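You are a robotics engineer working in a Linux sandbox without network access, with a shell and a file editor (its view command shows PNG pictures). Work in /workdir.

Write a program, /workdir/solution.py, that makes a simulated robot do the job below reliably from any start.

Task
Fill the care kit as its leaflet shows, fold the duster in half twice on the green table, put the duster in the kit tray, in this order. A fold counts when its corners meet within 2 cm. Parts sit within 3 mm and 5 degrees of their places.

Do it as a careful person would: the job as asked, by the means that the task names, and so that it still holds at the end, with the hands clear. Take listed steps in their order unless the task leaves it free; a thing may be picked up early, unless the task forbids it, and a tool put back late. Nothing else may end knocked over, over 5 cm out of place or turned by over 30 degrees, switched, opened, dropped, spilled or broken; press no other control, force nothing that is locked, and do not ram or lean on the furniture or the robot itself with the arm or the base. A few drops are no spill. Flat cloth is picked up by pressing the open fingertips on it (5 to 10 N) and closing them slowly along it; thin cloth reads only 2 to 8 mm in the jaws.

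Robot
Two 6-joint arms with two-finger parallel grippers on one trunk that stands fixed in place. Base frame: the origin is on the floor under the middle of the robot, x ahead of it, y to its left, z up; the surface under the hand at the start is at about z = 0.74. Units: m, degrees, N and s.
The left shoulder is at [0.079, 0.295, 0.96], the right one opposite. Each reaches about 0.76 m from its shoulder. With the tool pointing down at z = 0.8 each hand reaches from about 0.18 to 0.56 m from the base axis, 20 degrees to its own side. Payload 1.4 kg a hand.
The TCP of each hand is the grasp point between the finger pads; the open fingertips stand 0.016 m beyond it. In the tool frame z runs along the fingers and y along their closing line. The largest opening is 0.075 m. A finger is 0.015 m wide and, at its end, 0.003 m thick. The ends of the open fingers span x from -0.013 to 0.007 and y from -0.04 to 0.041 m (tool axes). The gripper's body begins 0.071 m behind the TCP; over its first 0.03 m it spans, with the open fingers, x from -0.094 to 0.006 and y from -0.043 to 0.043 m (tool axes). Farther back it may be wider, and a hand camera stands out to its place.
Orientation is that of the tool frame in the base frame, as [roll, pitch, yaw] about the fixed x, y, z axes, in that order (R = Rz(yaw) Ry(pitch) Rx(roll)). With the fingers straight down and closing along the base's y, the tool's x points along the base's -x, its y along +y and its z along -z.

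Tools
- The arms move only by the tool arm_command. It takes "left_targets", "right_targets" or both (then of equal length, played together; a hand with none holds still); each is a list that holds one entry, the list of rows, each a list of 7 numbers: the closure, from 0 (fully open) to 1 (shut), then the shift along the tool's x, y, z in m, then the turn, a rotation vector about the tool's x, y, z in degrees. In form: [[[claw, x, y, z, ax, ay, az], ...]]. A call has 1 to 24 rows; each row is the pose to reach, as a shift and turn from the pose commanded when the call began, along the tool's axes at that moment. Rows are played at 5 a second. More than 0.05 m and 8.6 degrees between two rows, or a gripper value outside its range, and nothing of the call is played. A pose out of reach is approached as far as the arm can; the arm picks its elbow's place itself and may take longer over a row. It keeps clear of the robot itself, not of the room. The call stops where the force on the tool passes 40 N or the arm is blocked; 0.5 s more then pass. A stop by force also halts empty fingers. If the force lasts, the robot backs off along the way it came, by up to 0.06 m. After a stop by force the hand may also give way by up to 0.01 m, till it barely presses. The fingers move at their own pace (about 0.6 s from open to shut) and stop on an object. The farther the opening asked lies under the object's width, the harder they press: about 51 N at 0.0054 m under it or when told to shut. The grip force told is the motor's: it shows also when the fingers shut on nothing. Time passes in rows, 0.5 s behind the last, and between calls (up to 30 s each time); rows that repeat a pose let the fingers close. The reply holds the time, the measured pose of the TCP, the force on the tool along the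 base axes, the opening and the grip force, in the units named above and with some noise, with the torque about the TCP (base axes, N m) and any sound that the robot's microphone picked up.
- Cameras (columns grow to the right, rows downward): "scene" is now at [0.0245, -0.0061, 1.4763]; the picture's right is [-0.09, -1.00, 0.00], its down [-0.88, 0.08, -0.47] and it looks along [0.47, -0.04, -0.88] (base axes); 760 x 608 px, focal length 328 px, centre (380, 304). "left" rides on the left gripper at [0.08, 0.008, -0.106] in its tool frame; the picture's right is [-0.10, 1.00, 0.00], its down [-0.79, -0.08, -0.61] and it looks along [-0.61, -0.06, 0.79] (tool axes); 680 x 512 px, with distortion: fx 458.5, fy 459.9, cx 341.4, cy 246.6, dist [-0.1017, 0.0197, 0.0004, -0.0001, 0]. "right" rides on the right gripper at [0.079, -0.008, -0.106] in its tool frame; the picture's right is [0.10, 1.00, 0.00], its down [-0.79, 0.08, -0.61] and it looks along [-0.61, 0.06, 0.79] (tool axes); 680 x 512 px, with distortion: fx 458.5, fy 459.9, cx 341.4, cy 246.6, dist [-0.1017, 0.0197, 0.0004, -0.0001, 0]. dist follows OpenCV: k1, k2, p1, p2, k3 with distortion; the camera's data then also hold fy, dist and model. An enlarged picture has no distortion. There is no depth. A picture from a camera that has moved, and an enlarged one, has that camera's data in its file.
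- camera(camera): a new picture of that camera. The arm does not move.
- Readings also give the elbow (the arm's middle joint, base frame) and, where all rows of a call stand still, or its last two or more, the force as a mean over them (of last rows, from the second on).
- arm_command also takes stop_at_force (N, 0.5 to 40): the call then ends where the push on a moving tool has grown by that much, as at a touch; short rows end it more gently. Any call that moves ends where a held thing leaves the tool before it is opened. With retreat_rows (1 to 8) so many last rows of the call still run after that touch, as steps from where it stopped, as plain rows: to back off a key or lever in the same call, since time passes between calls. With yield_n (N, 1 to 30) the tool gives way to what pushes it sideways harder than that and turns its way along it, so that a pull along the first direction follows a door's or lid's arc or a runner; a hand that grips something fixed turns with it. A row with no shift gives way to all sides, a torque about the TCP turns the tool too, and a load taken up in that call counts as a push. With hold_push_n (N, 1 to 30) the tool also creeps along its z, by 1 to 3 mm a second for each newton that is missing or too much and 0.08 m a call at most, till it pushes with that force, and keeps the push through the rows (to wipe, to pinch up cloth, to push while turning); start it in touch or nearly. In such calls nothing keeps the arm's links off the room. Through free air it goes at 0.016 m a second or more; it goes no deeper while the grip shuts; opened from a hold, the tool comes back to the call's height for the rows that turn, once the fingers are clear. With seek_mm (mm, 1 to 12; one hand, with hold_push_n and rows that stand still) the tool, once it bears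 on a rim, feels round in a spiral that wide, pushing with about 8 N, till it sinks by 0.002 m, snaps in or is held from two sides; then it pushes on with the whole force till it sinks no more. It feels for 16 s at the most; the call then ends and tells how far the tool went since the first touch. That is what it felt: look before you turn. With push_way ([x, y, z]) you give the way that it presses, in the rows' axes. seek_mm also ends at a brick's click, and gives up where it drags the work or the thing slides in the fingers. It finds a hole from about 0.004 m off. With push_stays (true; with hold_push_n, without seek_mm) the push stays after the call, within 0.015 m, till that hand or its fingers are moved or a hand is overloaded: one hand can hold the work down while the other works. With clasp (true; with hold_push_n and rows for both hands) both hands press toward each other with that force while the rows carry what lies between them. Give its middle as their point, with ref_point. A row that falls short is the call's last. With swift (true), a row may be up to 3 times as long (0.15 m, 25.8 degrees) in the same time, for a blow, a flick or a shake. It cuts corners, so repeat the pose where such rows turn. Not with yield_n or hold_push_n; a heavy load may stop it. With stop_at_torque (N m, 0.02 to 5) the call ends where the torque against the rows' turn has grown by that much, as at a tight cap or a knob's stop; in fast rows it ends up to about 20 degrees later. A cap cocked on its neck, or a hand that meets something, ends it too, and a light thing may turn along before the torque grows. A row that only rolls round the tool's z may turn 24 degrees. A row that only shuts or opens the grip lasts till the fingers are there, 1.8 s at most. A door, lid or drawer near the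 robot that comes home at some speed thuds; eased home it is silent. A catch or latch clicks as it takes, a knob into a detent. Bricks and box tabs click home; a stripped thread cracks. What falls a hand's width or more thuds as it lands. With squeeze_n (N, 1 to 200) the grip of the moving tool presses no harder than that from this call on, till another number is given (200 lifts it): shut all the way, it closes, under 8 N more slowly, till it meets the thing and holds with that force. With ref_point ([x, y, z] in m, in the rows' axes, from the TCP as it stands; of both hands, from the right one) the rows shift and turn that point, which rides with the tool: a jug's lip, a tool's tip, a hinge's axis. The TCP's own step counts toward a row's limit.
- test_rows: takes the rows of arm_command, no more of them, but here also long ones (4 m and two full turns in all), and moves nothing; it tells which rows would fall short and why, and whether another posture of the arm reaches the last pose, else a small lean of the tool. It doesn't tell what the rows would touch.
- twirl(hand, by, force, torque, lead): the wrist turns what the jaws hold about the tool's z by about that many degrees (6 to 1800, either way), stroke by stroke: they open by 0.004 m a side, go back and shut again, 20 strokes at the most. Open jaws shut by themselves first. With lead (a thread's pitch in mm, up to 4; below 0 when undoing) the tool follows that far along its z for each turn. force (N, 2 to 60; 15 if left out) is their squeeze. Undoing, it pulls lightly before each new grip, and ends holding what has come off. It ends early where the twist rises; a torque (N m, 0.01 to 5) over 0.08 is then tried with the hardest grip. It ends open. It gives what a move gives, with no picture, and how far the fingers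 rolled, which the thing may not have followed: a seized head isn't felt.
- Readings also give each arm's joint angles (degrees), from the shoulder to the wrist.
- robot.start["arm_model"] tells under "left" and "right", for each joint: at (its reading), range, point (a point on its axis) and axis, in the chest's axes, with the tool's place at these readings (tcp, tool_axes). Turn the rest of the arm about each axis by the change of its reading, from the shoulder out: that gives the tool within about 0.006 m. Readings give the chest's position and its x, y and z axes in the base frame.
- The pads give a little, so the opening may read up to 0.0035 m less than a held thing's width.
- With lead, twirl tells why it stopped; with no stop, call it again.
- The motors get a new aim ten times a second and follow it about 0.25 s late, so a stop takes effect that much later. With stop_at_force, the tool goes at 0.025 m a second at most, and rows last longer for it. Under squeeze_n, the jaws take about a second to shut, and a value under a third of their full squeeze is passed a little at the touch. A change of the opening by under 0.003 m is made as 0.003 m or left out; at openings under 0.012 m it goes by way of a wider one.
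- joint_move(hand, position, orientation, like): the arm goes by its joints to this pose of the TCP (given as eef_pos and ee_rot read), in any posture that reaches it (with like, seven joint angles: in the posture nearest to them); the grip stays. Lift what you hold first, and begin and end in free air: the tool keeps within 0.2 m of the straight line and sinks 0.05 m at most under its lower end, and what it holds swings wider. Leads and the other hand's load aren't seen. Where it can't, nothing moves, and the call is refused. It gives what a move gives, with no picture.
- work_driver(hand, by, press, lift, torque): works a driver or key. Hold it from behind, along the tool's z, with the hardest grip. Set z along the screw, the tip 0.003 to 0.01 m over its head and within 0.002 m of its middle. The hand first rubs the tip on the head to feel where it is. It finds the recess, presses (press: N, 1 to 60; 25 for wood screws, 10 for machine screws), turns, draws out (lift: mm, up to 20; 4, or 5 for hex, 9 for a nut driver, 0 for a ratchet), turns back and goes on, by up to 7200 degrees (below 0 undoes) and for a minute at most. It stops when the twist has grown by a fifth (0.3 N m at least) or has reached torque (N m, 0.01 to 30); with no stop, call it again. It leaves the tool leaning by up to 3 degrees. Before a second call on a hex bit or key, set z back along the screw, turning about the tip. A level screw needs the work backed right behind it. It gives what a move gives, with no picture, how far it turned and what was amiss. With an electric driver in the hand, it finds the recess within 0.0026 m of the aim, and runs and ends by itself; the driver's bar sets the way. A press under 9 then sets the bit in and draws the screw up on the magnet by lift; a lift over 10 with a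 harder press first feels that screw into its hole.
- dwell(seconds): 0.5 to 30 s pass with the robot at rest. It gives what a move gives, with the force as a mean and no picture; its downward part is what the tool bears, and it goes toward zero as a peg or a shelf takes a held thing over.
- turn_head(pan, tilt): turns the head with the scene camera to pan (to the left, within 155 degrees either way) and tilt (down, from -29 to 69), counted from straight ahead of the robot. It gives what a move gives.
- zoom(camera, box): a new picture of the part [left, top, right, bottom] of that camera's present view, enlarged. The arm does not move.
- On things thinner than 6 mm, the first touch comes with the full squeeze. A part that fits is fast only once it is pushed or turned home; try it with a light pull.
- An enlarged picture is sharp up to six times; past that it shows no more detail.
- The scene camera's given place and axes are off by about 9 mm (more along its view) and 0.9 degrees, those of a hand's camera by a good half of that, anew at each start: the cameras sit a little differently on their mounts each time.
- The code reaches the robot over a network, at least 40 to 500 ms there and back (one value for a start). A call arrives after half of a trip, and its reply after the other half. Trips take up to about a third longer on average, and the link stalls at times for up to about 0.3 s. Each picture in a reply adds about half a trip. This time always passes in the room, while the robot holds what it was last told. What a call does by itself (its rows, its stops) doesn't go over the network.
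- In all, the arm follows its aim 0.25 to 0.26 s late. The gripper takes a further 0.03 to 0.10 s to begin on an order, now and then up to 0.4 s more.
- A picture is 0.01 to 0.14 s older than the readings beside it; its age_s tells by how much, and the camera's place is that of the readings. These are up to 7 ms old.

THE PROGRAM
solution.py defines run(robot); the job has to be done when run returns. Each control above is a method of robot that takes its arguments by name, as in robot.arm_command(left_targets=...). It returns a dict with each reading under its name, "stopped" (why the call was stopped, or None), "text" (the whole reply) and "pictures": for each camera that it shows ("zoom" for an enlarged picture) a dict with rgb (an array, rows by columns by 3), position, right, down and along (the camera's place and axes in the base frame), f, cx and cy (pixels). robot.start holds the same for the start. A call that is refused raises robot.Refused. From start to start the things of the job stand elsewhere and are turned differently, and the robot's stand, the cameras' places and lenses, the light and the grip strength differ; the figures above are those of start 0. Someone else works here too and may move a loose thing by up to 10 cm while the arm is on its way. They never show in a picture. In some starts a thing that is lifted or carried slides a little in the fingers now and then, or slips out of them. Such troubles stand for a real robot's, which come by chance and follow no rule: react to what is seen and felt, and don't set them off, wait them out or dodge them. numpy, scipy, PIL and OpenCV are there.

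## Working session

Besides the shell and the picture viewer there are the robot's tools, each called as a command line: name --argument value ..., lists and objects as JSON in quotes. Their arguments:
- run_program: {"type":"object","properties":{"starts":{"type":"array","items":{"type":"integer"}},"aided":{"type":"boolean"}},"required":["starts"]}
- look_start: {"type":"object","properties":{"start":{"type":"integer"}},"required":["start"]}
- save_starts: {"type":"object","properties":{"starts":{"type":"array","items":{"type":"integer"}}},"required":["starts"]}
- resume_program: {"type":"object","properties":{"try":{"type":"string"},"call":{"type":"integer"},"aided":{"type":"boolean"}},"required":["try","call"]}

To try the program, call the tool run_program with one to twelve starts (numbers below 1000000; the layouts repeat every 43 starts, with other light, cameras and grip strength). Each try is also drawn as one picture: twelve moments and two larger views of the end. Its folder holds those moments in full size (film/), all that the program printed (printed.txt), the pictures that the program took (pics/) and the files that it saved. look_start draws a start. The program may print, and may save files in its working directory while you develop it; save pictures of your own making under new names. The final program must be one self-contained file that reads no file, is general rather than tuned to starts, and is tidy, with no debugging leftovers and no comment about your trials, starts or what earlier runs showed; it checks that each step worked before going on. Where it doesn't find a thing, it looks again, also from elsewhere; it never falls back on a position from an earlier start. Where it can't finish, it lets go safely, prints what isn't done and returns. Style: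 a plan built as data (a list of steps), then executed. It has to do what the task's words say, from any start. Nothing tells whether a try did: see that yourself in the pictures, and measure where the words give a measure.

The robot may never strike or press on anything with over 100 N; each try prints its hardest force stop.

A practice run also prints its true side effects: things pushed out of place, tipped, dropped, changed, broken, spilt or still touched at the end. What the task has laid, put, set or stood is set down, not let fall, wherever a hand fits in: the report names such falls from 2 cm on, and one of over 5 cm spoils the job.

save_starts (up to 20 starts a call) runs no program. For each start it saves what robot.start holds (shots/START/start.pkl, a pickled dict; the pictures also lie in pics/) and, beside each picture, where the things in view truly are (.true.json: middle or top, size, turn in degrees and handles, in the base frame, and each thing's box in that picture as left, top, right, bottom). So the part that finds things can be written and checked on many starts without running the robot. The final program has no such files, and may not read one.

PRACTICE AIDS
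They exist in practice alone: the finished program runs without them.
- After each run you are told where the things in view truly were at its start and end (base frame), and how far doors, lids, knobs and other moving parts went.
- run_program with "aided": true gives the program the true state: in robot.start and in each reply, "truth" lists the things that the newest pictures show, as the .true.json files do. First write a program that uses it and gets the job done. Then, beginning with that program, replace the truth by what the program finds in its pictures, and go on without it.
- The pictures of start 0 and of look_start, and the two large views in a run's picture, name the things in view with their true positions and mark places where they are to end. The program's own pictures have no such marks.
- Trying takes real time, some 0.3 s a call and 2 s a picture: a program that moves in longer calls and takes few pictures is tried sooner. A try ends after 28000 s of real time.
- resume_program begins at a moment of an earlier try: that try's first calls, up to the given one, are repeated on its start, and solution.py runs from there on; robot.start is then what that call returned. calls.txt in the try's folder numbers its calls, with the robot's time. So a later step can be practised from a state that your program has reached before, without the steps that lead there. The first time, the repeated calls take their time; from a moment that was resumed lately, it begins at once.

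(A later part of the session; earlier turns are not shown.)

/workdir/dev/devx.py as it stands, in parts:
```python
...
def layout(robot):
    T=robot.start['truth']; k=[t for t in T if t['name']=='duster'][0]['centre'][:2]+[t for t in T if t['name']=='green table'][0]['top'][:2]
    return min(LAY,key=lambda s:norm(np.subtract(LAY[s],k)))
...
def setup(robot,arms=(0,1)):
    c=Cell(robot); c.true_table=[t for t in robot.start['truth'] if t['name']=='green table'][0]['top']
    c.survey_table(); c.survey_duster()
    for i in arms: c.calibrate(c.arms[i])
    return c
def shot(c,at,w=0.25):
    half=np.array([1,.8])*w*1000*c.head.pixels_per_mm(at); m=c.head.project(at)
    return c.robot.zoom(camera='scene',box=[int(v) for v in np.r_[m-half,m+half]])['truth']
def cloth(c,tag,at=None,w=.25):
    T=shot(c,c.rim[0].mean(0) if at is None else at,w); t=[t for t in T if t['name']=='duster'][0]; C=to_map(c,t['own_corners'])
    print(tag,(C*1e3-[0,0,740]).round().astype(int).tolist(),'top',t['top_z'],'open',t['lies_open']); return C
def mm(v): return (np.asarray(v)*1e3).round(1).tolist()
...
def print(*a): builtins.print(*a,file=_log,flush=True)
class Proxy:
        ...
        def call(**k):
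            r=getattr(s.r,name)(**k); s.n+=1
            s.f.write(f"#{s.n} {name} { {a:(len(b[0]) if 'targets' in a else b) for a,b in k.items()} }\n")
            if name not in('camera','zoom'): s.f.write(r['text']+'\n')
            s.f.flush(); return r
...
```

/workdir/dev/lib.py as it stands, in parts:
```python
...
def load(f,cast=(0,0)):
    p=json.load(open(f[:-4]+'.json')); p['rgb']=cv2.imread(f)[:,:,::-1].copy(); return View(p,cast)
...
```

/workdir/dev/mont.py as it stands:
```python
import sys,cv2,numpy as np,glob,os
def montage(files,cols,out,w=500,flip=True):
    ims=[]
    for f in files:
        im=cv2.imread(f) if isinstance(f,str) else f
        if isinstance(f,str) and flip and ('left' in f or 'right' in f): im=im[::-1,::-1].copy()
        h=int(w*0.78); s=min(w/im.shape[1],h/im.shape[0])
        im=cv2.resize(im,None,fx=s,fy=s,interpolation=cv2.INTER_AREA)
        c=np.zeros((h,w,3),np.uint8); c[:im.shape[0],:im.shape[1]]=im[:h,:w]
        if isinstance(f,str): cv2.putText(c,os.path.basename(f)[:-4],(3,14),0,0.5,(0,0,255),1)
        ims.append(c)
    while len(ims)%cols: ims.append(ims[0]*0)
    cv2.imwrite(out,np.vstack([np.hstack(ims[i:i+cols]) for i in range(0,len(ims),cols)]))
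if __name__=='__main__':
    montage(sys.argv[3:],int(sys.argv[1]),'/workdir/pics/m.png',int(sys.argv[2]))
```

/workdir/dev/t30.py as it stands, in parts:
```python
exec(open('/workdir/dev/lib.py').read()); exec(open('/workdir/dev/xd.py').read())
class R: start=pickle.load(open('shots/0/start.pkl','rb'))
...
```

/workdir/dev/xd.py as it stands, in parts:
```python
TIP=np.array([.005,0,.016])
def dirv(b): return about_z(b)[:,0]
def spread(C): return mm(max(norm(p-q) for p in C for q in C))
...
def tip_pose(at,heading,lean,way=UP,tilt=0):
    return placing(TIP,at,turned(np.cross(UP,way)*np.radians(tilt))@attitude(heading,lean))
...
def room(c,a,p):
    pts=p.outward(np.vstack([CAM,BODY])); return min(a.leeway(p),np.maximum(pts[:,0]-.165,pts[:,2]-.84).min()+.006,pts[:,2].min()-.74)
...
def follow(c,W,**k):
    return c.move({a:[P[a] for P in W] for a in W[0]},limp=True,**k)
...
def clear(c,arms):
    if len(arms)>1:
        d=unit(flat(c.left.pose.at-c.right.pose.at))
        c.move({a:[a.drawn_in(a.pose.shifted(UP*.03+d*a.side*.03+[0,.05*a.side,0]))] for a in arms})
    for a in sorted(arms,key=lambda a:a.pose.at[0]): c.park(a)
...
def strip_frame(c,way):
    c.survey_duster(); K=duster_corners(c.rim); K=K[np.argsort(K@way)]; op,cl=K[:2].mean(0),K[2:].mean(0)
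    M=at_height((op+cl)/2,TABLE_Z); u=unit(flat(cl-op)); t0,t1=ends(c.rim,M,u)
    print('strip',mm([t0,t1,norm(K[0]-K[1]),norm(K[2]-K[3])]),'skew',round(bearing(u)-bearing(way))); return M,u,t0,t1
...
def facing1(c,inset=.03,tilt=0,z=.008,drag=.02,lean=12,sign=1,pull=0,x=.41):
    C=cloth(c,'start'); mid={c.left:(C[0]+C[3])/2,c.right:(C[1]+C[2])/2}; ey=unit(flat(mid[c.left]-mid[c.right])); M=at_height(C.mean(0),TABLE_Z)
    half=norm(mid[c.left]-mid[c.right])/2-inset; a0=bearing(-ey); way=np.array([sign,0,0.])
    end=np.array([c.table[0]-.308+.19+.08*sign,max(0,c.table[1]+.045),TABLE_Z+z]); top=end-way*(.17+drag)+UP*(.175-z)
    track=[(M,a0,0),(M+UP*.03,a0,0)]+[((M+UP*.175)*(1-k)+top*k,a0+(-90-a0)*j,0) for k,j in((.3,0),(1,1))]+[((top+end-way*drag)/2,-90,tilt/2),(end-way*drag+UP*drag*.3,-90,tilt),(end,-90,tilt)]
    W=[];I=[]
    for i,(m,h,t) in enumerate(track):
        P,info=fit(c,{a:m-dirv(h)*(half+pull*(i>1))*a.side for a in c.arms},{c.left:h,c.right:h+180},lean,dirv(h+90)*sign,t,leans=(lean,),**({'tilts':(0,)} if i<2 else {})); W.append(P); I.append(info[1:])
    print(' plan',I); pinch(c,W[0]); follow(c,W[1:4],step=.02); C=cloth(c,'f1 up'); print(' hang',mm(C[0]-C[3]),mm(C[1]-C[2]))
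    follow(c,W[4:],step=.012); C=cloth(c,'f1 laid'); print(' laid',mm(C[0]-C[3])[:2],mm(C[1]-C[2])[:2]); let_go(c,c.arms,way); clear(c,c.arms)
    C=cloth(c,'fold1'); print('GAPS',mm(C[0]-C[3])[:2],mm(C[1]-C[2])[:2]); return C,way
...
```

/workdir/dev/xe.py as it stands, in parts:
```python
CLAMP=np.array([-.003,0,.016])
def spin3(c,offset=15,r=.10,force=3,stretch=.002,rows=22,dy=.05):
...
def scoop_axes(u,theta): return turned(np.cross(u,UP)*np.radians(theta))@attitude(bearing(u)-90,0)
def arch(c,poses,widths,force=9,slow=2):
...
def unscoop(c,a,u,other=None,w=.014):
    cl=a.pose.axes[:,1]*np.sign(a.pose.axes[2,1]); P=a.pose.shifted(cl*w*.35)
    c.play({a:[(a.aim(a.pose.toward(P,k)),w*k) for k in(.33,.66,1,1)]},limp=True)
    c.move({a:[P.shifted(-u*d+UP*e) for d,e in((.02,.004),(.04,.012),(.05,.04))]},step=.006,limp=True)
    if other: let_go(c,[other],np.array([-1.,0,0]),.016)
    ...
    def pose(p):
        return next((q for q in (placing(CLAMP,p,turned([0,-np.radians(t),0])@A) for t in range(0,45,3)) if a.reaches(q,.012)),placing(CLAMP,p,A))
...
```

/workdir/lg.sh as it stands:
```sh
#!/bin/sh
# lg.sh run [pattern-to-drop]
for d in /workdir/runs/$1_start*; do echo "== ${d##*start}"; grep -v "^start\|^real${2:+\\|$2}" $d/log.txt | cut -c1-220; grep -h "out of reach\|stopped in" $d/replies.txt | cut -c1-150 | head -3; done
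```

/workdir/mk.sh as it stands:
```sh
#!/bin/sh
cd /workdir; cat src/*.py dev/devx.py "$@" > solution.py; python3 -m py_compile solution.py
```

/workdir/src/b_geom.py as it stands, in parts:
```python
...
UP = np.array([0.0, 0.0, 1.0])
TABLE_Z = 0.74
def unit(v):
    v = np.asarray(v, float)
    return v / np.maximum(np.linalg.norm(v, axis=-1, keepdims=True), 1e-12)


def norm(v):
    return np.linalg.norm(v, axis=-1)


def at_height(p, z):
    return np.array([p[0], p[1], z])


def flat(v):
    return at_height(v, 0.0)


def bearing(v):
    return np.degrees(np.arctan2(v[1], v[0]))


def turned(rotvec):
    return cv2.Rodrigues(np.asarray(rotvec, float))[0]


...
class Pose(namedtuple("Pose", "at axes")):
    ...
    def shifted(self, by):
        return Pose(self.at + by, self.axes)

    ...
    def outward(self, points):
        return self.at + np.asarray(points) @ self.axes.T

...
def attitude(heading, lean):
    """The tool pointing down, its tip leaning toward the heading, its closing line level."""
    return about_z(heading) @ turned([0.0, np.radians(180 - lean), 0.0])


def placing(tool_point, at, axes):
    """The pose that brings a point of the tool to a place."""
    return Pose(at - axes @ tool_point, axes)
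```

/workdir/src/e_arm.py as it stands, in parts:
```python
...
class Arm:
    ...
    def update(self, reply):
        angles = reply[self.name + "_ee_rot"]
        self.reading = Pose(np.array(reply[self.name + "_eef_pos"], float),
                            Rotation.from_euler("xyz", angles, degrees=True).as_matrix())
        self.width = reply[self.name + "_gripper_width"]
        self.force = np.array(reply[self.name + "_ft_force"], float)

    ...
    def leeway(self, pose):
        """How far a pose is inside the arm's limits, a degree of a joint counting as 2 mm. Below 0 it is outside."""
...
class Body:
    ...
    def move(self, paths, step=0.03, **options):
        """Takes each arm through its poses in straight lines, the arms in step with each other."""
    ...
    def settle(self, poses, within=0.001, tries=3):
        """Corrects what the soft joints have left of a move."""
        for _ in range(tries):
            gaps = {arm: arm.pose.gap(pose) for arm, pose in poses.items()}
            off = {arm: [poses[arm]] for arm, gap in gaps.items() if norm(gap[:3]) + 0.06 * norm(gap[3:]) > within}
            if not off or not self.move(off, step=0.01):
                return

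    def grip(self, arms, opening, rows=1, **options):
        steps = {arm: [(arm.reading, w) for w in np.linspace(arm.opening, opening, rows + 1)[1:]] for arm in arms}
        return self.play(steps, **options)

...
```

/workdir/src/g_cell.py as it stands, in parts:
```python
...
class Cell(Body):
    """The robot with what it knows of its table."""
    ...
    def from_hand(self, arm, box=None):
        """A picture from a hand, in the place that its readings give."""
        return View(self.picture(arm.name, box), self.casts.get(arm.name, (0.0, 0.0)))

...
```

View /workdir/pics/m.png

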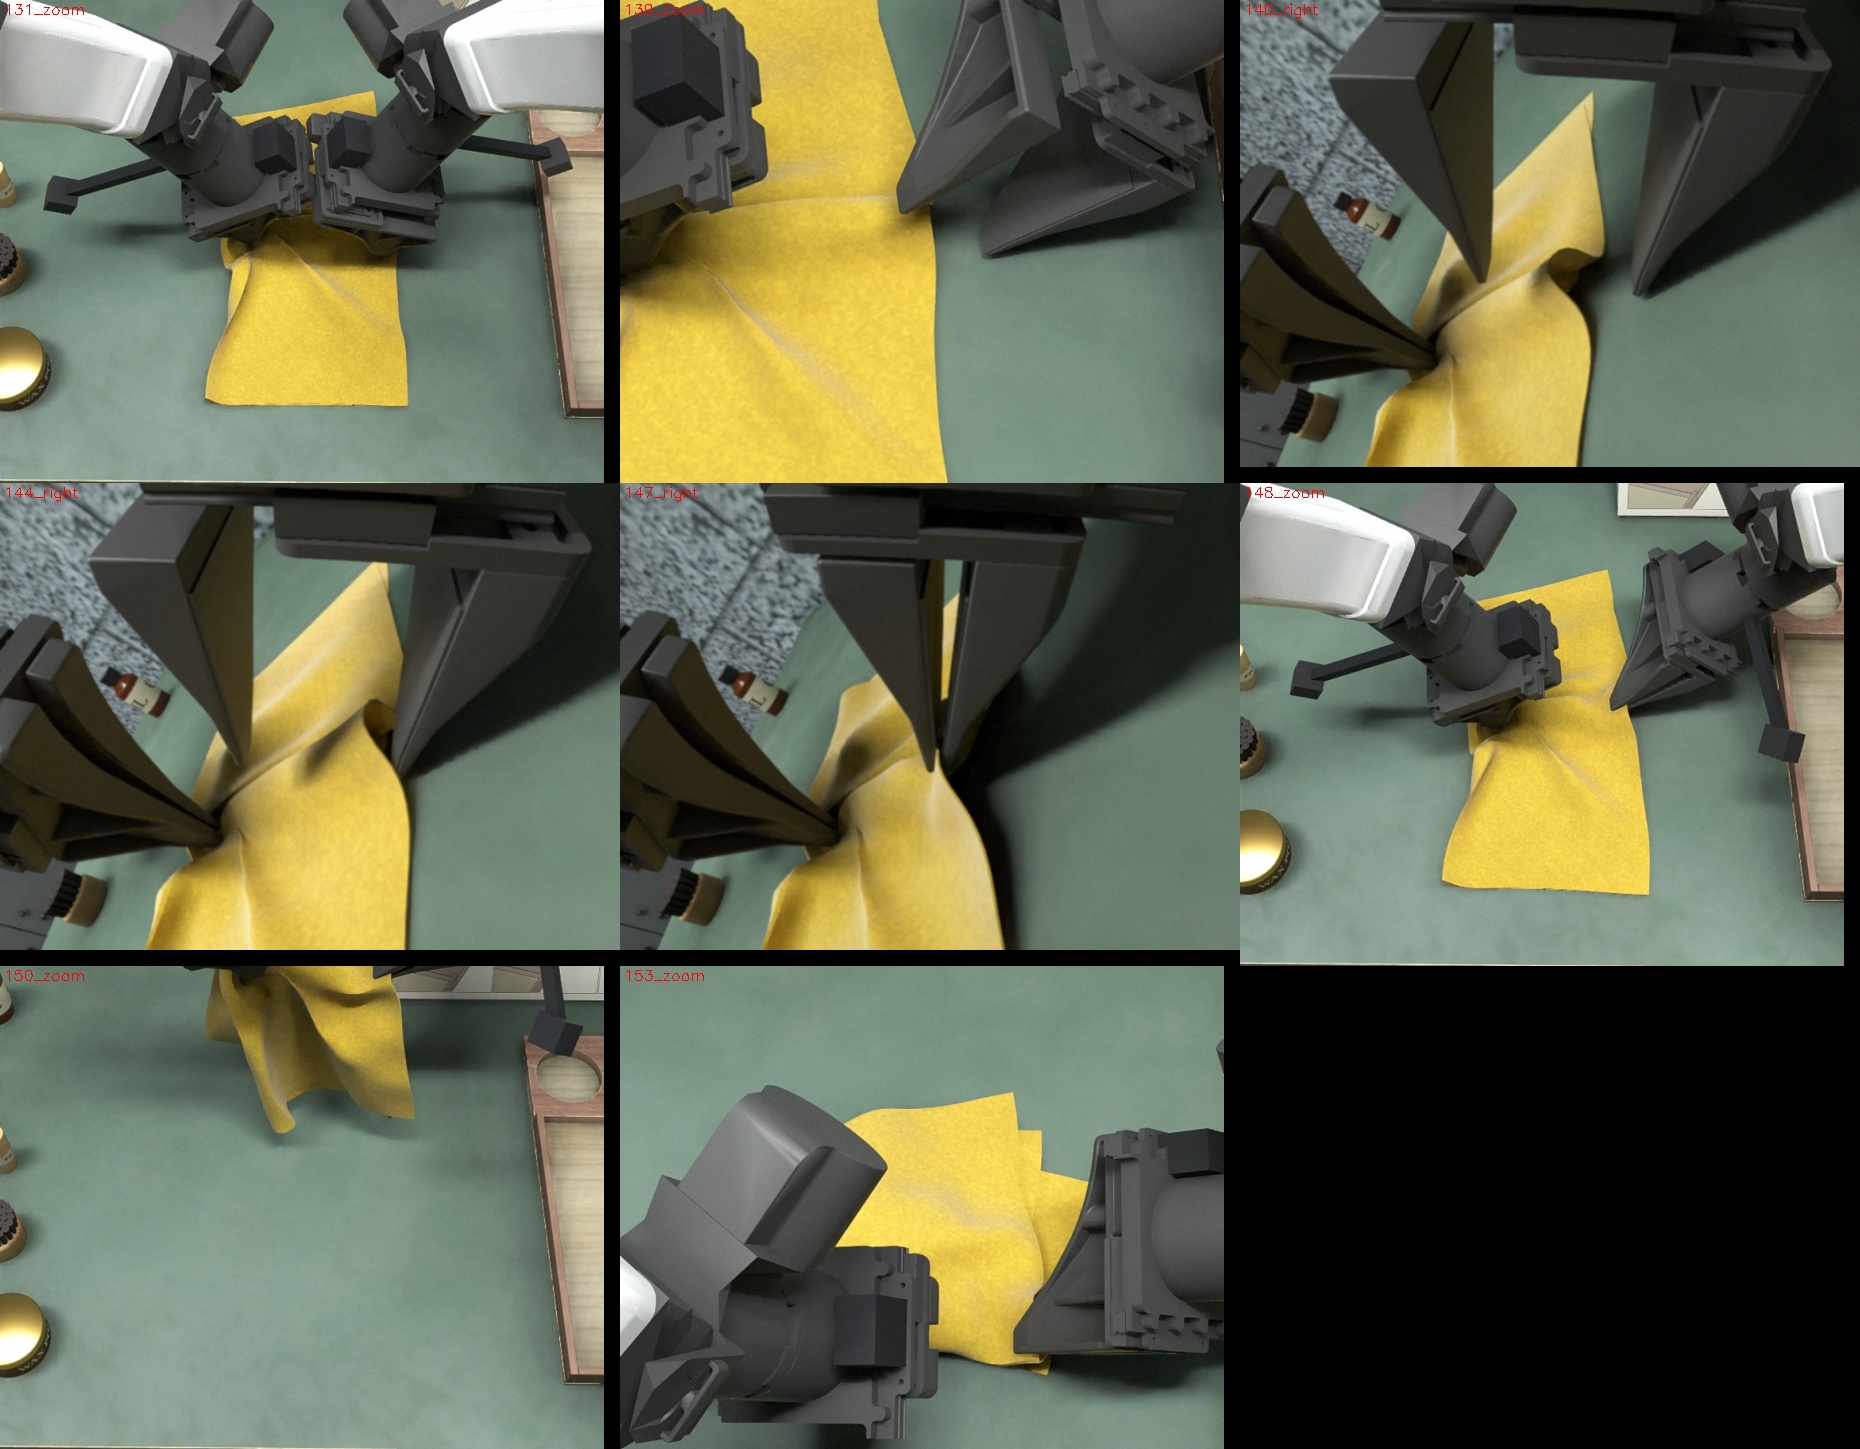

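```bash
cd /workdir && F=""; for s in 0 8 30 26 20 28; do d=runs/026_start$s/pics; F="$F $(ls $d/*_zoom.png | sort | awk -F/ '{n=substr($NF,1,3)+0; if(n>=108 && n<=120) print}' | tail -1)"; done; for s in 0 8 30 26 20 28; do d=runs/026_start$s/pics; F="$F $(ls $d/*_right.png | sort | awk -F/ '{n=substr($NF,1,3)+0; if(n>=125) print}' | head -1)"; done; python3 dev/mont.py 4 470 $F
```

```text
(no output)
```

View /workdir/pics/m.png

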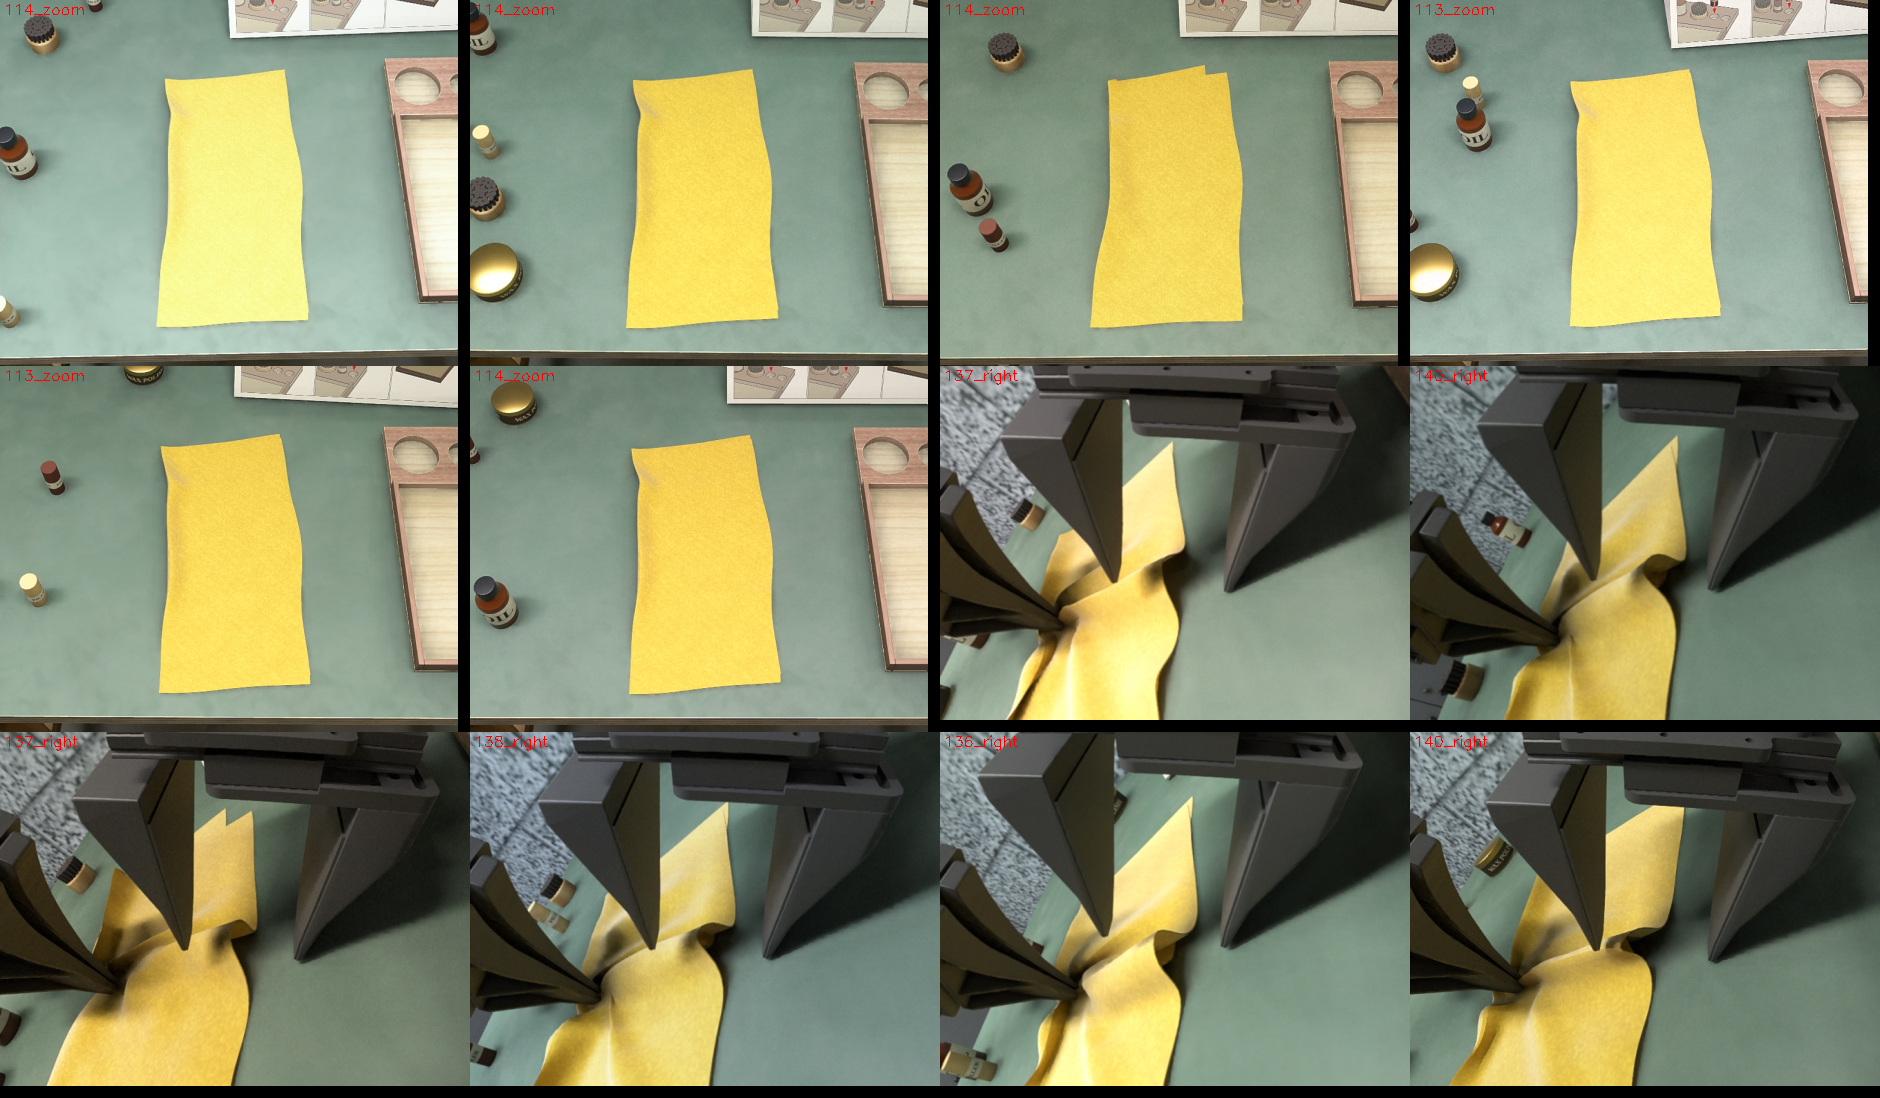

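```bash
cd /workdir && cat >> dev/devx.py <<'EOF'
def dump(c,name):
    c.call('dwell',seconds=.5); print('DUMP',name,c.robot.n)
    slim=lambda v:{k:x for k,x in v.__dict__.items() if k not in('rgb','smooth','tones')}
    pickle.dump(dict(arms=[(a.bias,a.doubt,a.opening) for a in c.arms],head=slim(c.head),rest={k:v for k,v in c.__dict__.items() if k not in('robot','left','right','arms','head')}),open(name+'.pkl','wb'))
def restore(robot,path):
    S=pickle.load(open(path,'rb')); c=Cell(robot); c.__dict__.update(S['rest']); c.head=object.__new__(View); c.head.__dict__.update(S['head'])
    for a,(b,d,o) in zip(c.arms,S['arms']): a.bias,a.doubt,a.opening=b,d,o
    return c
def next_job():
    import json; Q=json.load(open('/workdir/dev/queue.json')); json.dump(Q[1:],open('/workdir/dev/queue.json','w')); print('JOB',Q[0]); return Q[0]
EOF
cat > dev/x16.py <<'EOF'
def experiment(robot):
    s=layout(robot); c=setup(robot); i=[0,8,30,26,20,28].index(s); dump(c,'flat')
    pull,drag,tilt=[(.005,.02,36),(.005,.06,36),(.009,.06,36),(.005,.06,20),(.009,.09,36),(0,.06,36)][i]; print('VAR',pull,drag,tilt)
    C,way=facing1(c,tilt=tilt,sign=-1,inset=.025,lean=16,pull=pull,drag=drag,x=.16); shot(c,C.mean(0),.19); dump(c,'fold1'); C,way=spin3(c); strip_frame(c,way); dump(c,'spun')
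EOF
python3 - <<'EOF'
s=open('/workdir/dev/xd.py').read()
s=s.replace("end=np.array([c.table[0]-.308+.19+.08*sign,max(0,c.table[1]+.045),TABLE_Z+z]); top=end-way*(.17+drag)+UP*(.175-z)\n    track=[(M,a0,0),(M+UP*.03,a0,0)]+[((M+UP*.175)*(1-k)+top*k,a0+(-90-a0)*j,0) for k,j in((.3,0),(1,1))]+[((top+end-way*drag)/2,-90,tilt/2),(end-way*drag+UP*drag*.3,-90,tilt),(end,-90,tilt)]",
"end=np.array([c.table[0]-.308+min(x,.19)+.08*sign,max(0,c.table[1]+.045),TABLE_Z+z]); top=end-way*(.17+drag)+UP*(.175-z)\n    track=[(M,a0,0),(M+UP*.03,a0,0)]+[((M+UP*.175)*(1-k)+top*k,a0+(-90-a0)*j,t) for k,j,t in((.3,0,0),(1,1,12))]+[((top+end-way*.02)/2-UP*drag*.2,-90,tilt*.6),(end-way*.02+UP*.006,-90,tilt),(end,-90,tilt)]")
open('/workdir/dev/xd.py','w').write(s)
EOF
grep -n "min(x,.19)" dev/xd.py | wc -l; ./mk.sh dev/xd.py dev/xe.py dev/x16.py
```

```text
1
```

run_program --starts '[0,8,30,26,20,28]' --aided true

```text
start 0: the program ran to its end; ended at 171 s after 96 calls; force stops 0; side effects: none; picture: runs/027_start0/film.png
truly, at the start (base frame, m): polish tin middle [0.356, 0.335, 0.755], turned 120.0 degrees; oil bottle middle [0.445, 0.283, 0.779], turned 68.0 degrees; buffing brush middle [0.637, 0.288, 0.759], turned 42.0 degrees; filler stick middle [0.701, 0.227, 0.765], turned -64.0 degrees; filler stick middle [0.264, 0.264, 0.765], turned -78.0 degrees; duster middle [0.423, 0.032, 0.74], its own corners [[0.253, 0.196, 0.741], [0.262, -0.128, 0.741], [0.585, -0.125, 0.741], [0.576, 0.198, 0.741]], 100% lying open; green table top [0.535, -0.02, 0.74], turned -90.0 degrees; kit tray top [0.389, -0.286, 0.745], turned -90.0 degrees; kit tray middle [0.43, -0.286, 0.753], turned -90.0 degrees
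truly, at the end (base frame, m): polish tin middle [0.356, 0.335, 0.755], turned 120.0 degrees; oil bottle middle [0.445, 0.283, 0.779], turned 68.0 degrees; buffing brush middle [0.637, 0.288, 0.759], turned 42.0 degrees; filler stick middle [0.701, 0.227, 0.765], turned -64.0 degrees; filler stick middle [0.264, 0.264, 0.765], turned -78.0 degrees; duster middle [0.414, 0.032, 0.742], its own corners [[0.584, -0.032, 0.741], [0.262, -0.053, 0.741], [0.259, -0.054, 0.741], [0.579, -0.035, 0.741]], 52% lying open; green table top [0.535, -0.02, 0.74], turned -90.0 degrees; kit tray top [0.389, -0.286, 0.745], turned -90.0 degrees

start 8: the program ran to its end; ended at 188 s after 97 calls; force stops 0; side effects: none; picture: runs/027_start8/film.png
truly, at the start (base frame, m): polish tin middle [0.301, 0.248, 0.755], turned 179.0 degrees; oil bottle middle [0.621, 0.328, 0.779], turned 78.0 degrees; buffing brush middle [0.386, 0.275, 0.759], turned 40.0 degrees; filler stick middle [0.478, 0.333, 0.765], turned -32.0 degrees; filler stick middle [0.456, 0.285, 0.765], turned -167.0 degrees; duster middle [0.434, 0.024, 0.74], its own corners [[0.269, 0.193, 0.741], [0.268, -0.131, 0.741], [0.591, -0.137, 0.741], [0.592, 0.186, 0.741]], 100% lying open; green table top [0.535, -0.02, 0.74], turned -90.0 degrees; kit tray top [0.389, -0.286, 0.745], turned -90.0 degrees; kit tray middle [0.43, -0.286, 0.753], turned -90.0 degrees
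truly, at the end (base frame, m): polish tin middle [0.301, 0.248, 0.755], turned 179.0 degrees; oil bottle middle [0.621, 0.328, 0.779], turned 78.0 degrees; buffing brush middle [0.386, 0.275, 0.759], turned 40.0 degrees; filler stick middle [0.478, 0.333, 0.765], turned -32.0 degrees; filler stick middle [0.456, 0.285, 0.765], turned -167.0 degrees; duster middle [0.412, 0.029, 0.742], its own corners [[0.584, -0.035, 0.741], [0.264, -0.058, 0.741], [0.26, -0.058, 0.742], [0.577, -0.037, 0.742]], 52% lying open; green table top [0.535, -0.02, 0.74], turned -90.0 degrees; kit tray top [0.389, -0.286, 0.745], turned -90.0 degrees

start 30: the program ran to its end; ended at 196 s after 97 calls; force stops 0; side effects: none; picture: runs/027_start30/film.png
truly, at the start (base frame, m): polish tin middle [0.379, 0.441, 0.755], turned -51.0 degrees; oil bottle middle [0.397, 0.304, 0.779], turned 178.0 degrees; buffing brush middle [0.605, 0.307, 0.759], turned 144.0 degrees; filler stick middle [0.347, 0.27, 0.765], turned -53.0 degrees; filler stick middle [0.492, 0.451, 0.765], turned -105.0 degrees; duster middle [0.452, 0.068, 0.74], its own corners [[0.27, 0.22, 0.741], [0.301, -0.102, 0.741], [0.623, -0.078, 0.741], [0.592, 0.244, 0.741]], 100% lying open; green table top [0.535, 0.03, 0.74], turned -90.0 degrees; kit tray top [0.389, -0.236, 0.745], turned -90.0 degrees; kit tray middle [0.43, -0.236, 0.753], turned -90.0 degrees
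truly, at the end (base frame, m): polish tin middle [0.379, 0.441, 0.755], turned -51.0 degrees; oil bottle middle [0.397, 0.304, 0.779], turned 178.0 degrees; buffing brush middle [0.605, 0.307, 0.759], turned 144.0 degrees; filler stick middle [0.347, 0.27, 0.765], turned -53.0 degrees; filler stick middle [0.492, 0.451, 0.765], turned -105.0 degrees; duster middle [0.413, 0.082, 0.742], its own corners [[0.581, 0.015, 0.741], [0.263, -0.002, 0.741], [0.26, -0.002, 0.741], [0.575, 0.012, 0.742]], 51% lying open; green table top [0.535, 0.03, 0.74], turned -90.0 degrees; kit tray top [0.389, -0.236, 0.745], turned -90.0 degrees

start 26: the program ran to its end; ended at 212 s after 97 calls; force stops 0; side effects: none; picture: runs/027_start26/film.png
truly, at the start (base frame, m): polish tin middle [0.307, 0.231, 0.755], turned -177.0 degrees; oil bottle middle [0.482, 0.204, 0.779], turned -85.0 degrees; buffing brush middle [0.605, 0.262, 0.759], turned 98.0 degrees; filler stick middle [0.368, 0.268, 0.765], turned -46.0 degrees; filler stick middle [0.535, 0.211, 0.765], turned -162.0 degrees; duster middle [0.427, -0.013, 0.74], its own corners [[0.267, 0.161, 0.741], [0.256, -0.162, 0.741], [0.579, -0.18, 0.741], [0.59, 0.143, 0.741]], 100% lying open; green table top [0.535, -0.07, 0.74], turned -90.0 degrees; kit tray top [0.389, -0.336, 0.745], turned -90.0 degrees; kit tray middle [0.43, -0.336, 0.753], turned -90.0 degrees
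truly, at the end (base frame, m): polish tin middle [0.307, 0.231, 0.755], turned -177.0 degrees; oil bottle middle [0.482, 0.204, 0.779], turned -85.0 degrees; buffing brush middle [0.605, 0.262, 0.759], turned 98.0 degrees; filler stick middle [0.368, 0.268, 0.765], turned -46.0 degrees; filler stick middle [0.535, 0.211, 0.765], turned -162.0 degrees; duster middle [0.414, 0.002, 0.742], its own corners [[0.585, -0.063, 0.741], [0.269, -0.085, 0.741], [0.261, -0.084, 0.741], [0.577, -0.065, 0.742]], 52% lying open; green table top [0.535, -0.07, 0.74], turned -90.0 degrees; kit tray top [0.389, -0.336, 0.745], turned -90.0 degrees

start 20: the program ran to its end; ended at 215 s after 97 calls; force stops 0; side effects: none; picture: runs/027_start20/film.png
truly, at the start (base frame, m): polish tin middle [0.699, 0.158, 0.755], turned 107.0 degrees; oil bottle middle [0.356, 0.321, 0.779], turned -22.0 degrees; buffing brush middle [0.277, 0.382, 0.759], turned -9.0 degrees; filler stick middle [0.501, 0.25, 0.765], turned -168.0 degrees; filler stick middle [0.353, 0.246, 0.765], turned -26.0 degrees; duster middle [0.42, 0.011, 0.74], its own corners [[0.242, 0.168, 0.741], [0.265, -0.155, 0.741], [0.587, -0.139, 0.741], [0.565, 0.183, 0.741]], 100% lying open; green table top [0.535, -0.02, 0.74], turned -90.0 degrees; kit tray top [0.389, -0.286, 0.745], turned -90.0 degrees; kit tray middle [0.43, -0.286, 0.753], turned -90.0 degrees
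truly, at the end (base frame, m): polish tin middle [0.699, 0.158, 0.755], turned 107.0 degrees; oil bottle middle [0.356, 0.321, 0.779], turned -22.0 degrees; buffing brush middle [0.277, 0.382, 0.759], turned -9.0 degrees; filler stick middle [0.501, 0.25, 0.765], turned -168.0 degrees; filler stick middle [0.353, 0.246, 0.765], turned -26.0 degrees; duster middle [0.412, 0.029, 0.742], its own corners [[0.584, -0.036, 0.741], [0.264, -0.057, 0.741], [0.259, -0.056, 0.741], [0.576, -0.038, 0.742]], 52% lying open; green table top [0.535, -0.02, 0.74], turned -90.0 degrees; kit tray top [0.389, -0.286, 0.745], turned -90.0 degrees

start 28: the program ran to its end; ended at 177 s after 97 calls; force stops 0; side effects: none; picture: runs/027_start28/film.png
truly, at the start (base frame, m): polish tin middle [0.632, 0.287, 0.755], turned 166.0 degrees; oil bottle middle [0.336, 0.251, 0.779], turned -75.0 degrees; buffing brush middle [0.282, 0.401, 0.759], turned -177.0 degrees; filler stick middle [0.551, 0.331, 0.765], turned 133.0 degrees; filler stick middle [0.334, 0.373, 0.765], turned -18.0 degrees; duster middle [0.435, 0.049, 0.74], its own corners [[0.238, 0.181, 0.741], [0.303, -0.136, 0.741], [0.621, -0.077, 0.741], [0.556, 0.239, 0.741]], 100% lying open; green table top [0.535, -0.02, 0.74], turned -90.0 degrees; kit tray top [0.389, -0.286, 0.745], turned -90.0 degrees; kit tray middle [0.43, -0.286, 0.753], turned -90.0 degrees
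truly, at the end (base frame, m): polish tin middle [0.632, 0.287, 0.755], turned 166.0 degrees; oil bottle middle [0.336, 0.251, 0.779], turned -75.0 degrees; buffing brush middle [0.282, 0.401, 0.759], turned -177.0 degrees; filler stick middle [0.551, 0.331, 0.765], turned 133.0 degrees; filler stick middle [0.334, 0.373, 0.765], turned -18.0 degrees; duster middle [0.413, 0.03, 0.742], its own corners [[0.585, -0.033, 0.741], [0.267, -0.057, 0.741], [0.259, -0.057, 0.741], [0.579, -0.035, 0.742]], 52% lying open; green table top [0.535, -0.02, 0.74], turned -90.0 degrees; kit tray top [0.389, -0.286, 0.745], turned -90.0 degrees
```

```bash
cd /workdir; ./lg.sh 027 'f1 \|^ pressed' | cut -c1-170; grep real runs/027*/log.txt | cut -d: -f2 | tr '\n' ' '; F=""; for s in 0 8 30 26 20 28; do d=runs/027_start$s/pics; F="$F $(ls $d/*_zoom.png | sort | tail -4 | head -1)"; done; python3 dev/mont.py 3 620 $F
```

```text
== 0
DUMP flat 49
VAR 0.005 0.02 36
 plan [(0, 80), (0, 99), (0, 39), (12, 61), (21.599999999999998, 99), (24, 49), (24, 29)]
 hang [-1.1, 6.0, -6.0] [-15.1, 5.7, -3.0]
 laid [3.9, 6.1] [-2.0, 2.0]
fold1 [[453, 197, 1], [449, -127, 1], [452, -129, 1], [450, 190, 2]] top 0.757 open 0.52
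GAPS [2.9, 7.1] [-3.0, 1.9]
DUMP fold1 76
turned [[582, -22, 1], [261, -48, 1], [258, -49, 1], [577, -25, 1]] top 0.757 open 0.52
GAPS [4.9, 3.1] [3.0, 1.1] angle 5 len 322.7
strip [-85.4, 71.1, 326.3, 319.3] skew 6
DUMP spun 96
== 20
DUMP flat 49
VAR 0.009 0.09 36
 plan [(0, 80), (0, 99), (0, 32), (12, 16), (21.599999999999998, 99), (24, 41), (24, 24)]
 hang [-11.0, 10.0, -5.0] [-16.0, 5.1, -2.0]
 laid [1.0, 10.0] [0.0, 3.0]
fold1 [[447, 176, 1], [451, -148, 1], [451, -151, 2], [445, 166, 2]] top 0.756 open 0.52
GAPS [1.0, 10.0] [0.0, 3.0]
DUMP fold1 77
turned [[583, -48, 1], [262, -68, 1], [257, -67, 1], [575, -50, 2]] top 0.758 open 0.52
GAPS [8.0, 2.0] [5.0, -1.0] angle 3 len 320.7
strip [-85.0, 70.8, 325.4, 318.0] skew 5
DUMP spun 97
== 26
DUMP flat 49
VAR 0.005 0.06 20
 plan [(0, 80), (0, 94), (0, 26), (12, 33), (12.0, 102), (20, 63), (20, 43)]
 hang [-7.1, 5.9, -7.0] [-9.1, 4.9, -2.0]
 laid [1.9, 7.0] [-0.1, 5.0]
fold1 [[454, 166, 1], [458, -158, 1], [458, -163, 2], [452, 158, 2]] top 0.757 open 0.52
GAPS [1.9, 8.0] [-0.1, 5.0]
DUMP fold1 77
turned [[590, -63, 1], [274, -89, 1], [266, -88, 1], [582, -65, 2]] top 0.757 open 0.52
GAPS [8.0, 2.1] [8.0, -0.9] angle 4 len 316.8
strip [-82.7, 71.6, 323.4, 318.2] skew 6
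DUMP spun 97
== 28
DUMP flat 49
VAR 0 0.06 36
 plan [(0, 80), (0, 75), (12, 53), (12, 27), (21.599999999999998, 107), (24, 47), (24, 31)]
 hang [-1.0, 7.0, -7.0] [-16.0, 8.0, -2.0]
 laid [3.0, 6.0] [-1.0, 5.0]
fold1 [[456, 183, 1], [457, -141, 1], [458, -146, 2], [453, 177, 2]] top 0.757 open 0.52
GAPS [3.0, 6.0] [-1.0, 5.0]
DUMP fold1 77
turned [[591, -40, 1], [273, -63, 1], [265, -63, 1], [585, -42, 2]] top 0.758 open 0.52
GAPS [6.0, 2.0] [8.0, -0.0] angle 4 len 318.9
strip [-86.1, 70.6, 326.6, 318.1] skew 6
DUMP spun 97
== 30
DUMP flat 49
VAR 0.009 0.06 36
 plan [(0, 75), (0, 71), (12, 55), (12, 15), (21.599999999999998, 87), (24, 15), (12, 47)]
 hang [-4.1, 9.0, -6.0] [-21.0, 2.9, -2.0]
 laid [1.9, 9.0] [-0.0, 1.0]
fold1 [[445, 232, 1], [446, -92, 1], [447, -94, 2], [443, 223, 2]] top 0.756 open 0.51
GAPS [1.9, 9.0] [-1.0, 2.0]
DUMP fold1 77
turned [[575, 13, 1], [258, -6, 1], [255, -6, 1], [570, 10, 2]] top 0.757 open 0.51
GAPS [6.0, 3.0] [3.0, 0.0] angle 3 len 318.5
strip [-82.4, 73.4, 320.9, 321.4] skew 4
DUMP spun 97
== 8
DUMP flat 49
VAR 0.005 0.06 36
 plan [(0, 80), (0, 92), (0, 24), (12, 26), (21.599999999999998, 108), (24, 47), (24, 27)]
 hang [0.0, 8.0, -7.0] [-15.0, 5.1, -3.0]
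 laid [3.0, 8.0] [-2.0, 2.0]
fold1 [[448, 181, 1], [446, -143, 1], [448, -145, 2], [445, 173, 2]] top 0.756 open 0.52
GAPS [3.0, 8.0] [-2.0, 2.0]
DUMP fold1 77
turned [[580, -45, 1], [260, -66, 1], [256, -66, 2], [573, -47, 2]] top 0.757 open 0.52
GAPS [7.0, 2.0] [4.0, -0.0] angle 4 len 320.8
strip [-85.7, 71.1, 324.2, 316.5] skew 6
DUMP spun 97
real 178 real 197 real 219 real 185 real 207 real 189 
```

View /workdir/pics/m.png

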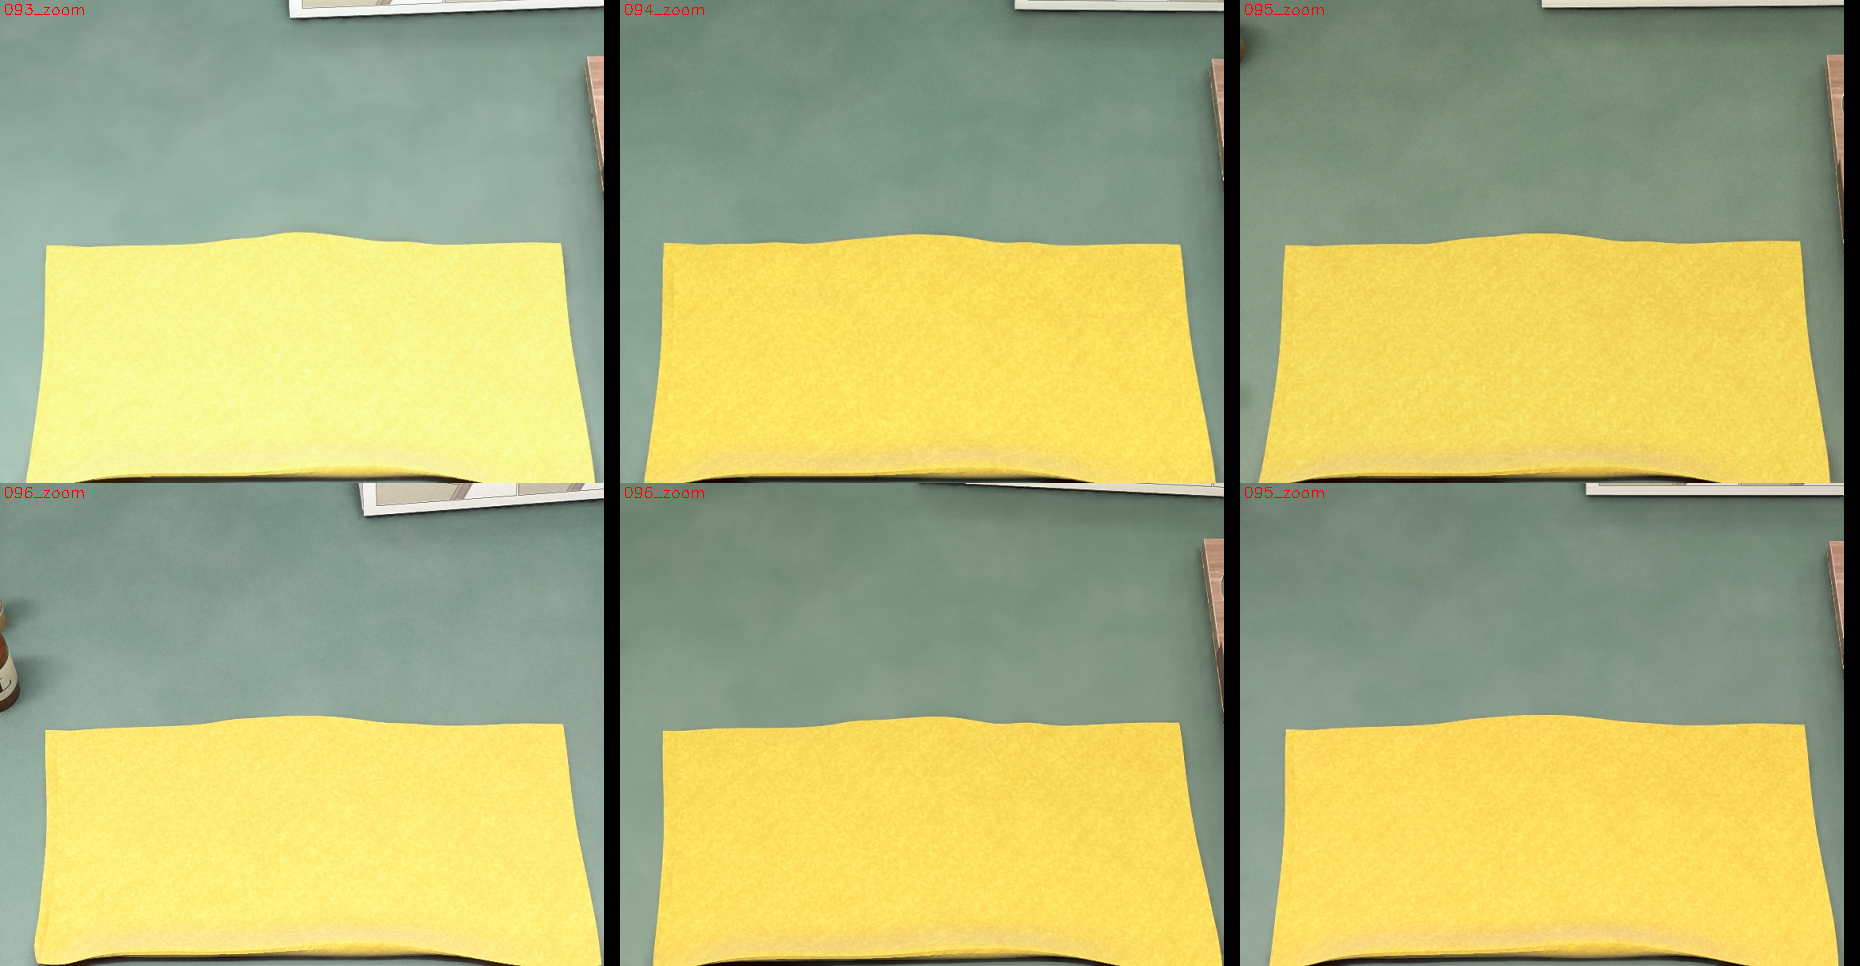

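```bash
cd /workdir && cat > dev/xf.py <<'EOF'
def scoop(c,a,E,u,theta=42,w=.045,depth=.026,floor=TABLE_Z,gap=.0005,peek=True):
    c.move({a:[a.pose.shifted(UP*.012),a.pose.shifted(UP*.05-u*.02)]},step=.008,limp=True); c.grip([a],w)
    P=placing(CLAMP,at_height(E+u*depth,floor+gap+(w/2+.0035)*np.sin(np.radians(theta))),scoop_axes(u*-a.side,theta*-a.side)); out=P.shifted(-u*.03)
    c.move({a:[out.shifted(UP*.035),out.shifted(UP*.003)]},step=.02); c.settle({a:out},tries=2)
    c.move({a:[P]},step=.006); c.settle({a:P},tries=1); print(' in',mm(a.pose.at-P.at),c.stopped); peek and c.from_hand(a)
    c.grip([a],0,8,limp=True); c.grip([a],0,2,limp=True); print(' scooped',a.width,mm(a.pose.at-P.at)); return P
def fold4(c,theta=42,stroke=.018,tilt=20,force=12,depth=.026,z=.008,drag=.06,L=.165,lean=28,w0=.075,ia=.028,ic=.028,left='pinch',pull=.005,off=0.,top_z=.175,w=.045,dzr=.01):
    C=cloth(c,'turned'); M,u,t0,t1=strip_frame(c,np.array([0,1.,0])); n=np.cross(UP,u); R,Lf=c.right,c.left; h=bearing(u); M=M-n*off
    got=arch(c,{R:tip_pose(M+u*(t0+ia),h,lean),Lf:tip_pose(M+u*(t1-ic),h+180,lean)},{R:(w0,w0-stroke),Lf:(.037,0) if left=='pinch' else (w0,w0-stroke)},force)
    D=cloth(c,'arched'); print(' gath',mm([[abs((D[i]-C[i])@n) for i in(0,1)],[abs((D[i]-C[i])@n) for i in(3,2)]]))
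    if left!='pinch': PL=scoop(c,Lf,got[Lf]+u*ic,-u,theta,w,depth)
    P=scoop(c,R,got[R]-u*ia,u,theta,w,depth); D=cloth(c,'scooped')
    tips={R:P.outward(CLAMP),Lf:Lf.pose.outward(TIP) if left=='pinch' else PL.outward(CLAMP)}; half=norm(flat(tips[R]-tips[Lf]))/2; M=at_height((tips[R]+tips[Lf])/2,TABLE_Z); print(' half',mm(half))
    way=np.array([-1.,0,0]); end=np.array([max(.30,c.table[0]-.308+.04),M[1],TABLE_Z+z]); top=end-way*(L+drag)+UP*(top_z-z)
    track=[(M+UP*.025,h,0),((M+UP*.175)*.7+top*.3,h,tilt*.5),(top,90,tilt*.7),((top+end-way*.02)/2-UP*drag*.2,90,tilt*.8),(end-way*.02+UP*.006,90,tilt),(end,90,tilt)]
    W=[];I=[]
    for i,(m,hh,t) in enumerate(track):
        d=dirv(hh)*(half+pull*(i>0)); up=UP*(dzr if i<4 else .003)
        for t in np.arange(t,50,3):
            T=turned(np.cross(UP,dirv(hh+90))*np.radians(t))
            Q={R:placing(CLAMP,m-d+up,T@scoop_axes(unit(d),theta)),Lf:placing(TIP,m+d,T@attitude(hh+180,lean)) if left=='pinch' else placing(CLAMP,m+d+up,T@scoop_axes(unit(d),-theta))}
            if min(a.leeway(p) for a,p in Q.items())>.012: break
        W.append(Q); I.append((round(t),[round(room(c,a,p)*1e3) for a,p in Q.items()]))
    print(' plan',I)
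    follow(c,W[:2],step=.02); c.call('dwell',seconds=.5); cloth(c,'f2 up',M+UP*.08,.18); c.from_hand(R); follow(c,W[2:3],step=.02); follow(c,W[3:4],step=.012); cloth(c,'f2 half',M,.18)
    follow(c,W[4:],step=.012); C=cloth(c,'f2 laid',end-way*.08,.16); print(' laid SPREAD',spread(C),mm((C-C.mean(0))[:,:2]))
    unscoop(c,R,u,Lf if left=='pinch' else None); left=='pinch' or unscoop(c,Lf,-u)
    clear(c,c.arms); C=cloth(c,'fold2',end-way*.08,.14); print('SPREAD',spread(C),mm((C-C.mean(0))[:,:2])); return C
def experiment(robot):
    J=next_job(); c=restore(robot,'/workdir/runs/'+J.pop('state')); globals()[J.pop('f')](c,**J); dump(c,'after')
EOF
cat > q.sh <<'EOF'
#!/bin/sh
# q.sh state fn 'dict(...),dict(...)'
python3 -c "
import json
json.dump([dict(state='$1',f='$2',**j) for j in [$3]],open('/workdir/dev/queue.json','w'))"
EOF
chmod +x q.sh; ./q.sh 027_start8/spun.pkl fold4 "dict(),dict(left='scoop')"; ./mk.sh dev/xd.py dev/xe.py dev/xf.py; tail -2 runs/027_start8/calls.txt
```

```text
96 186.4 s zoom
97 187.8 s dwell
```

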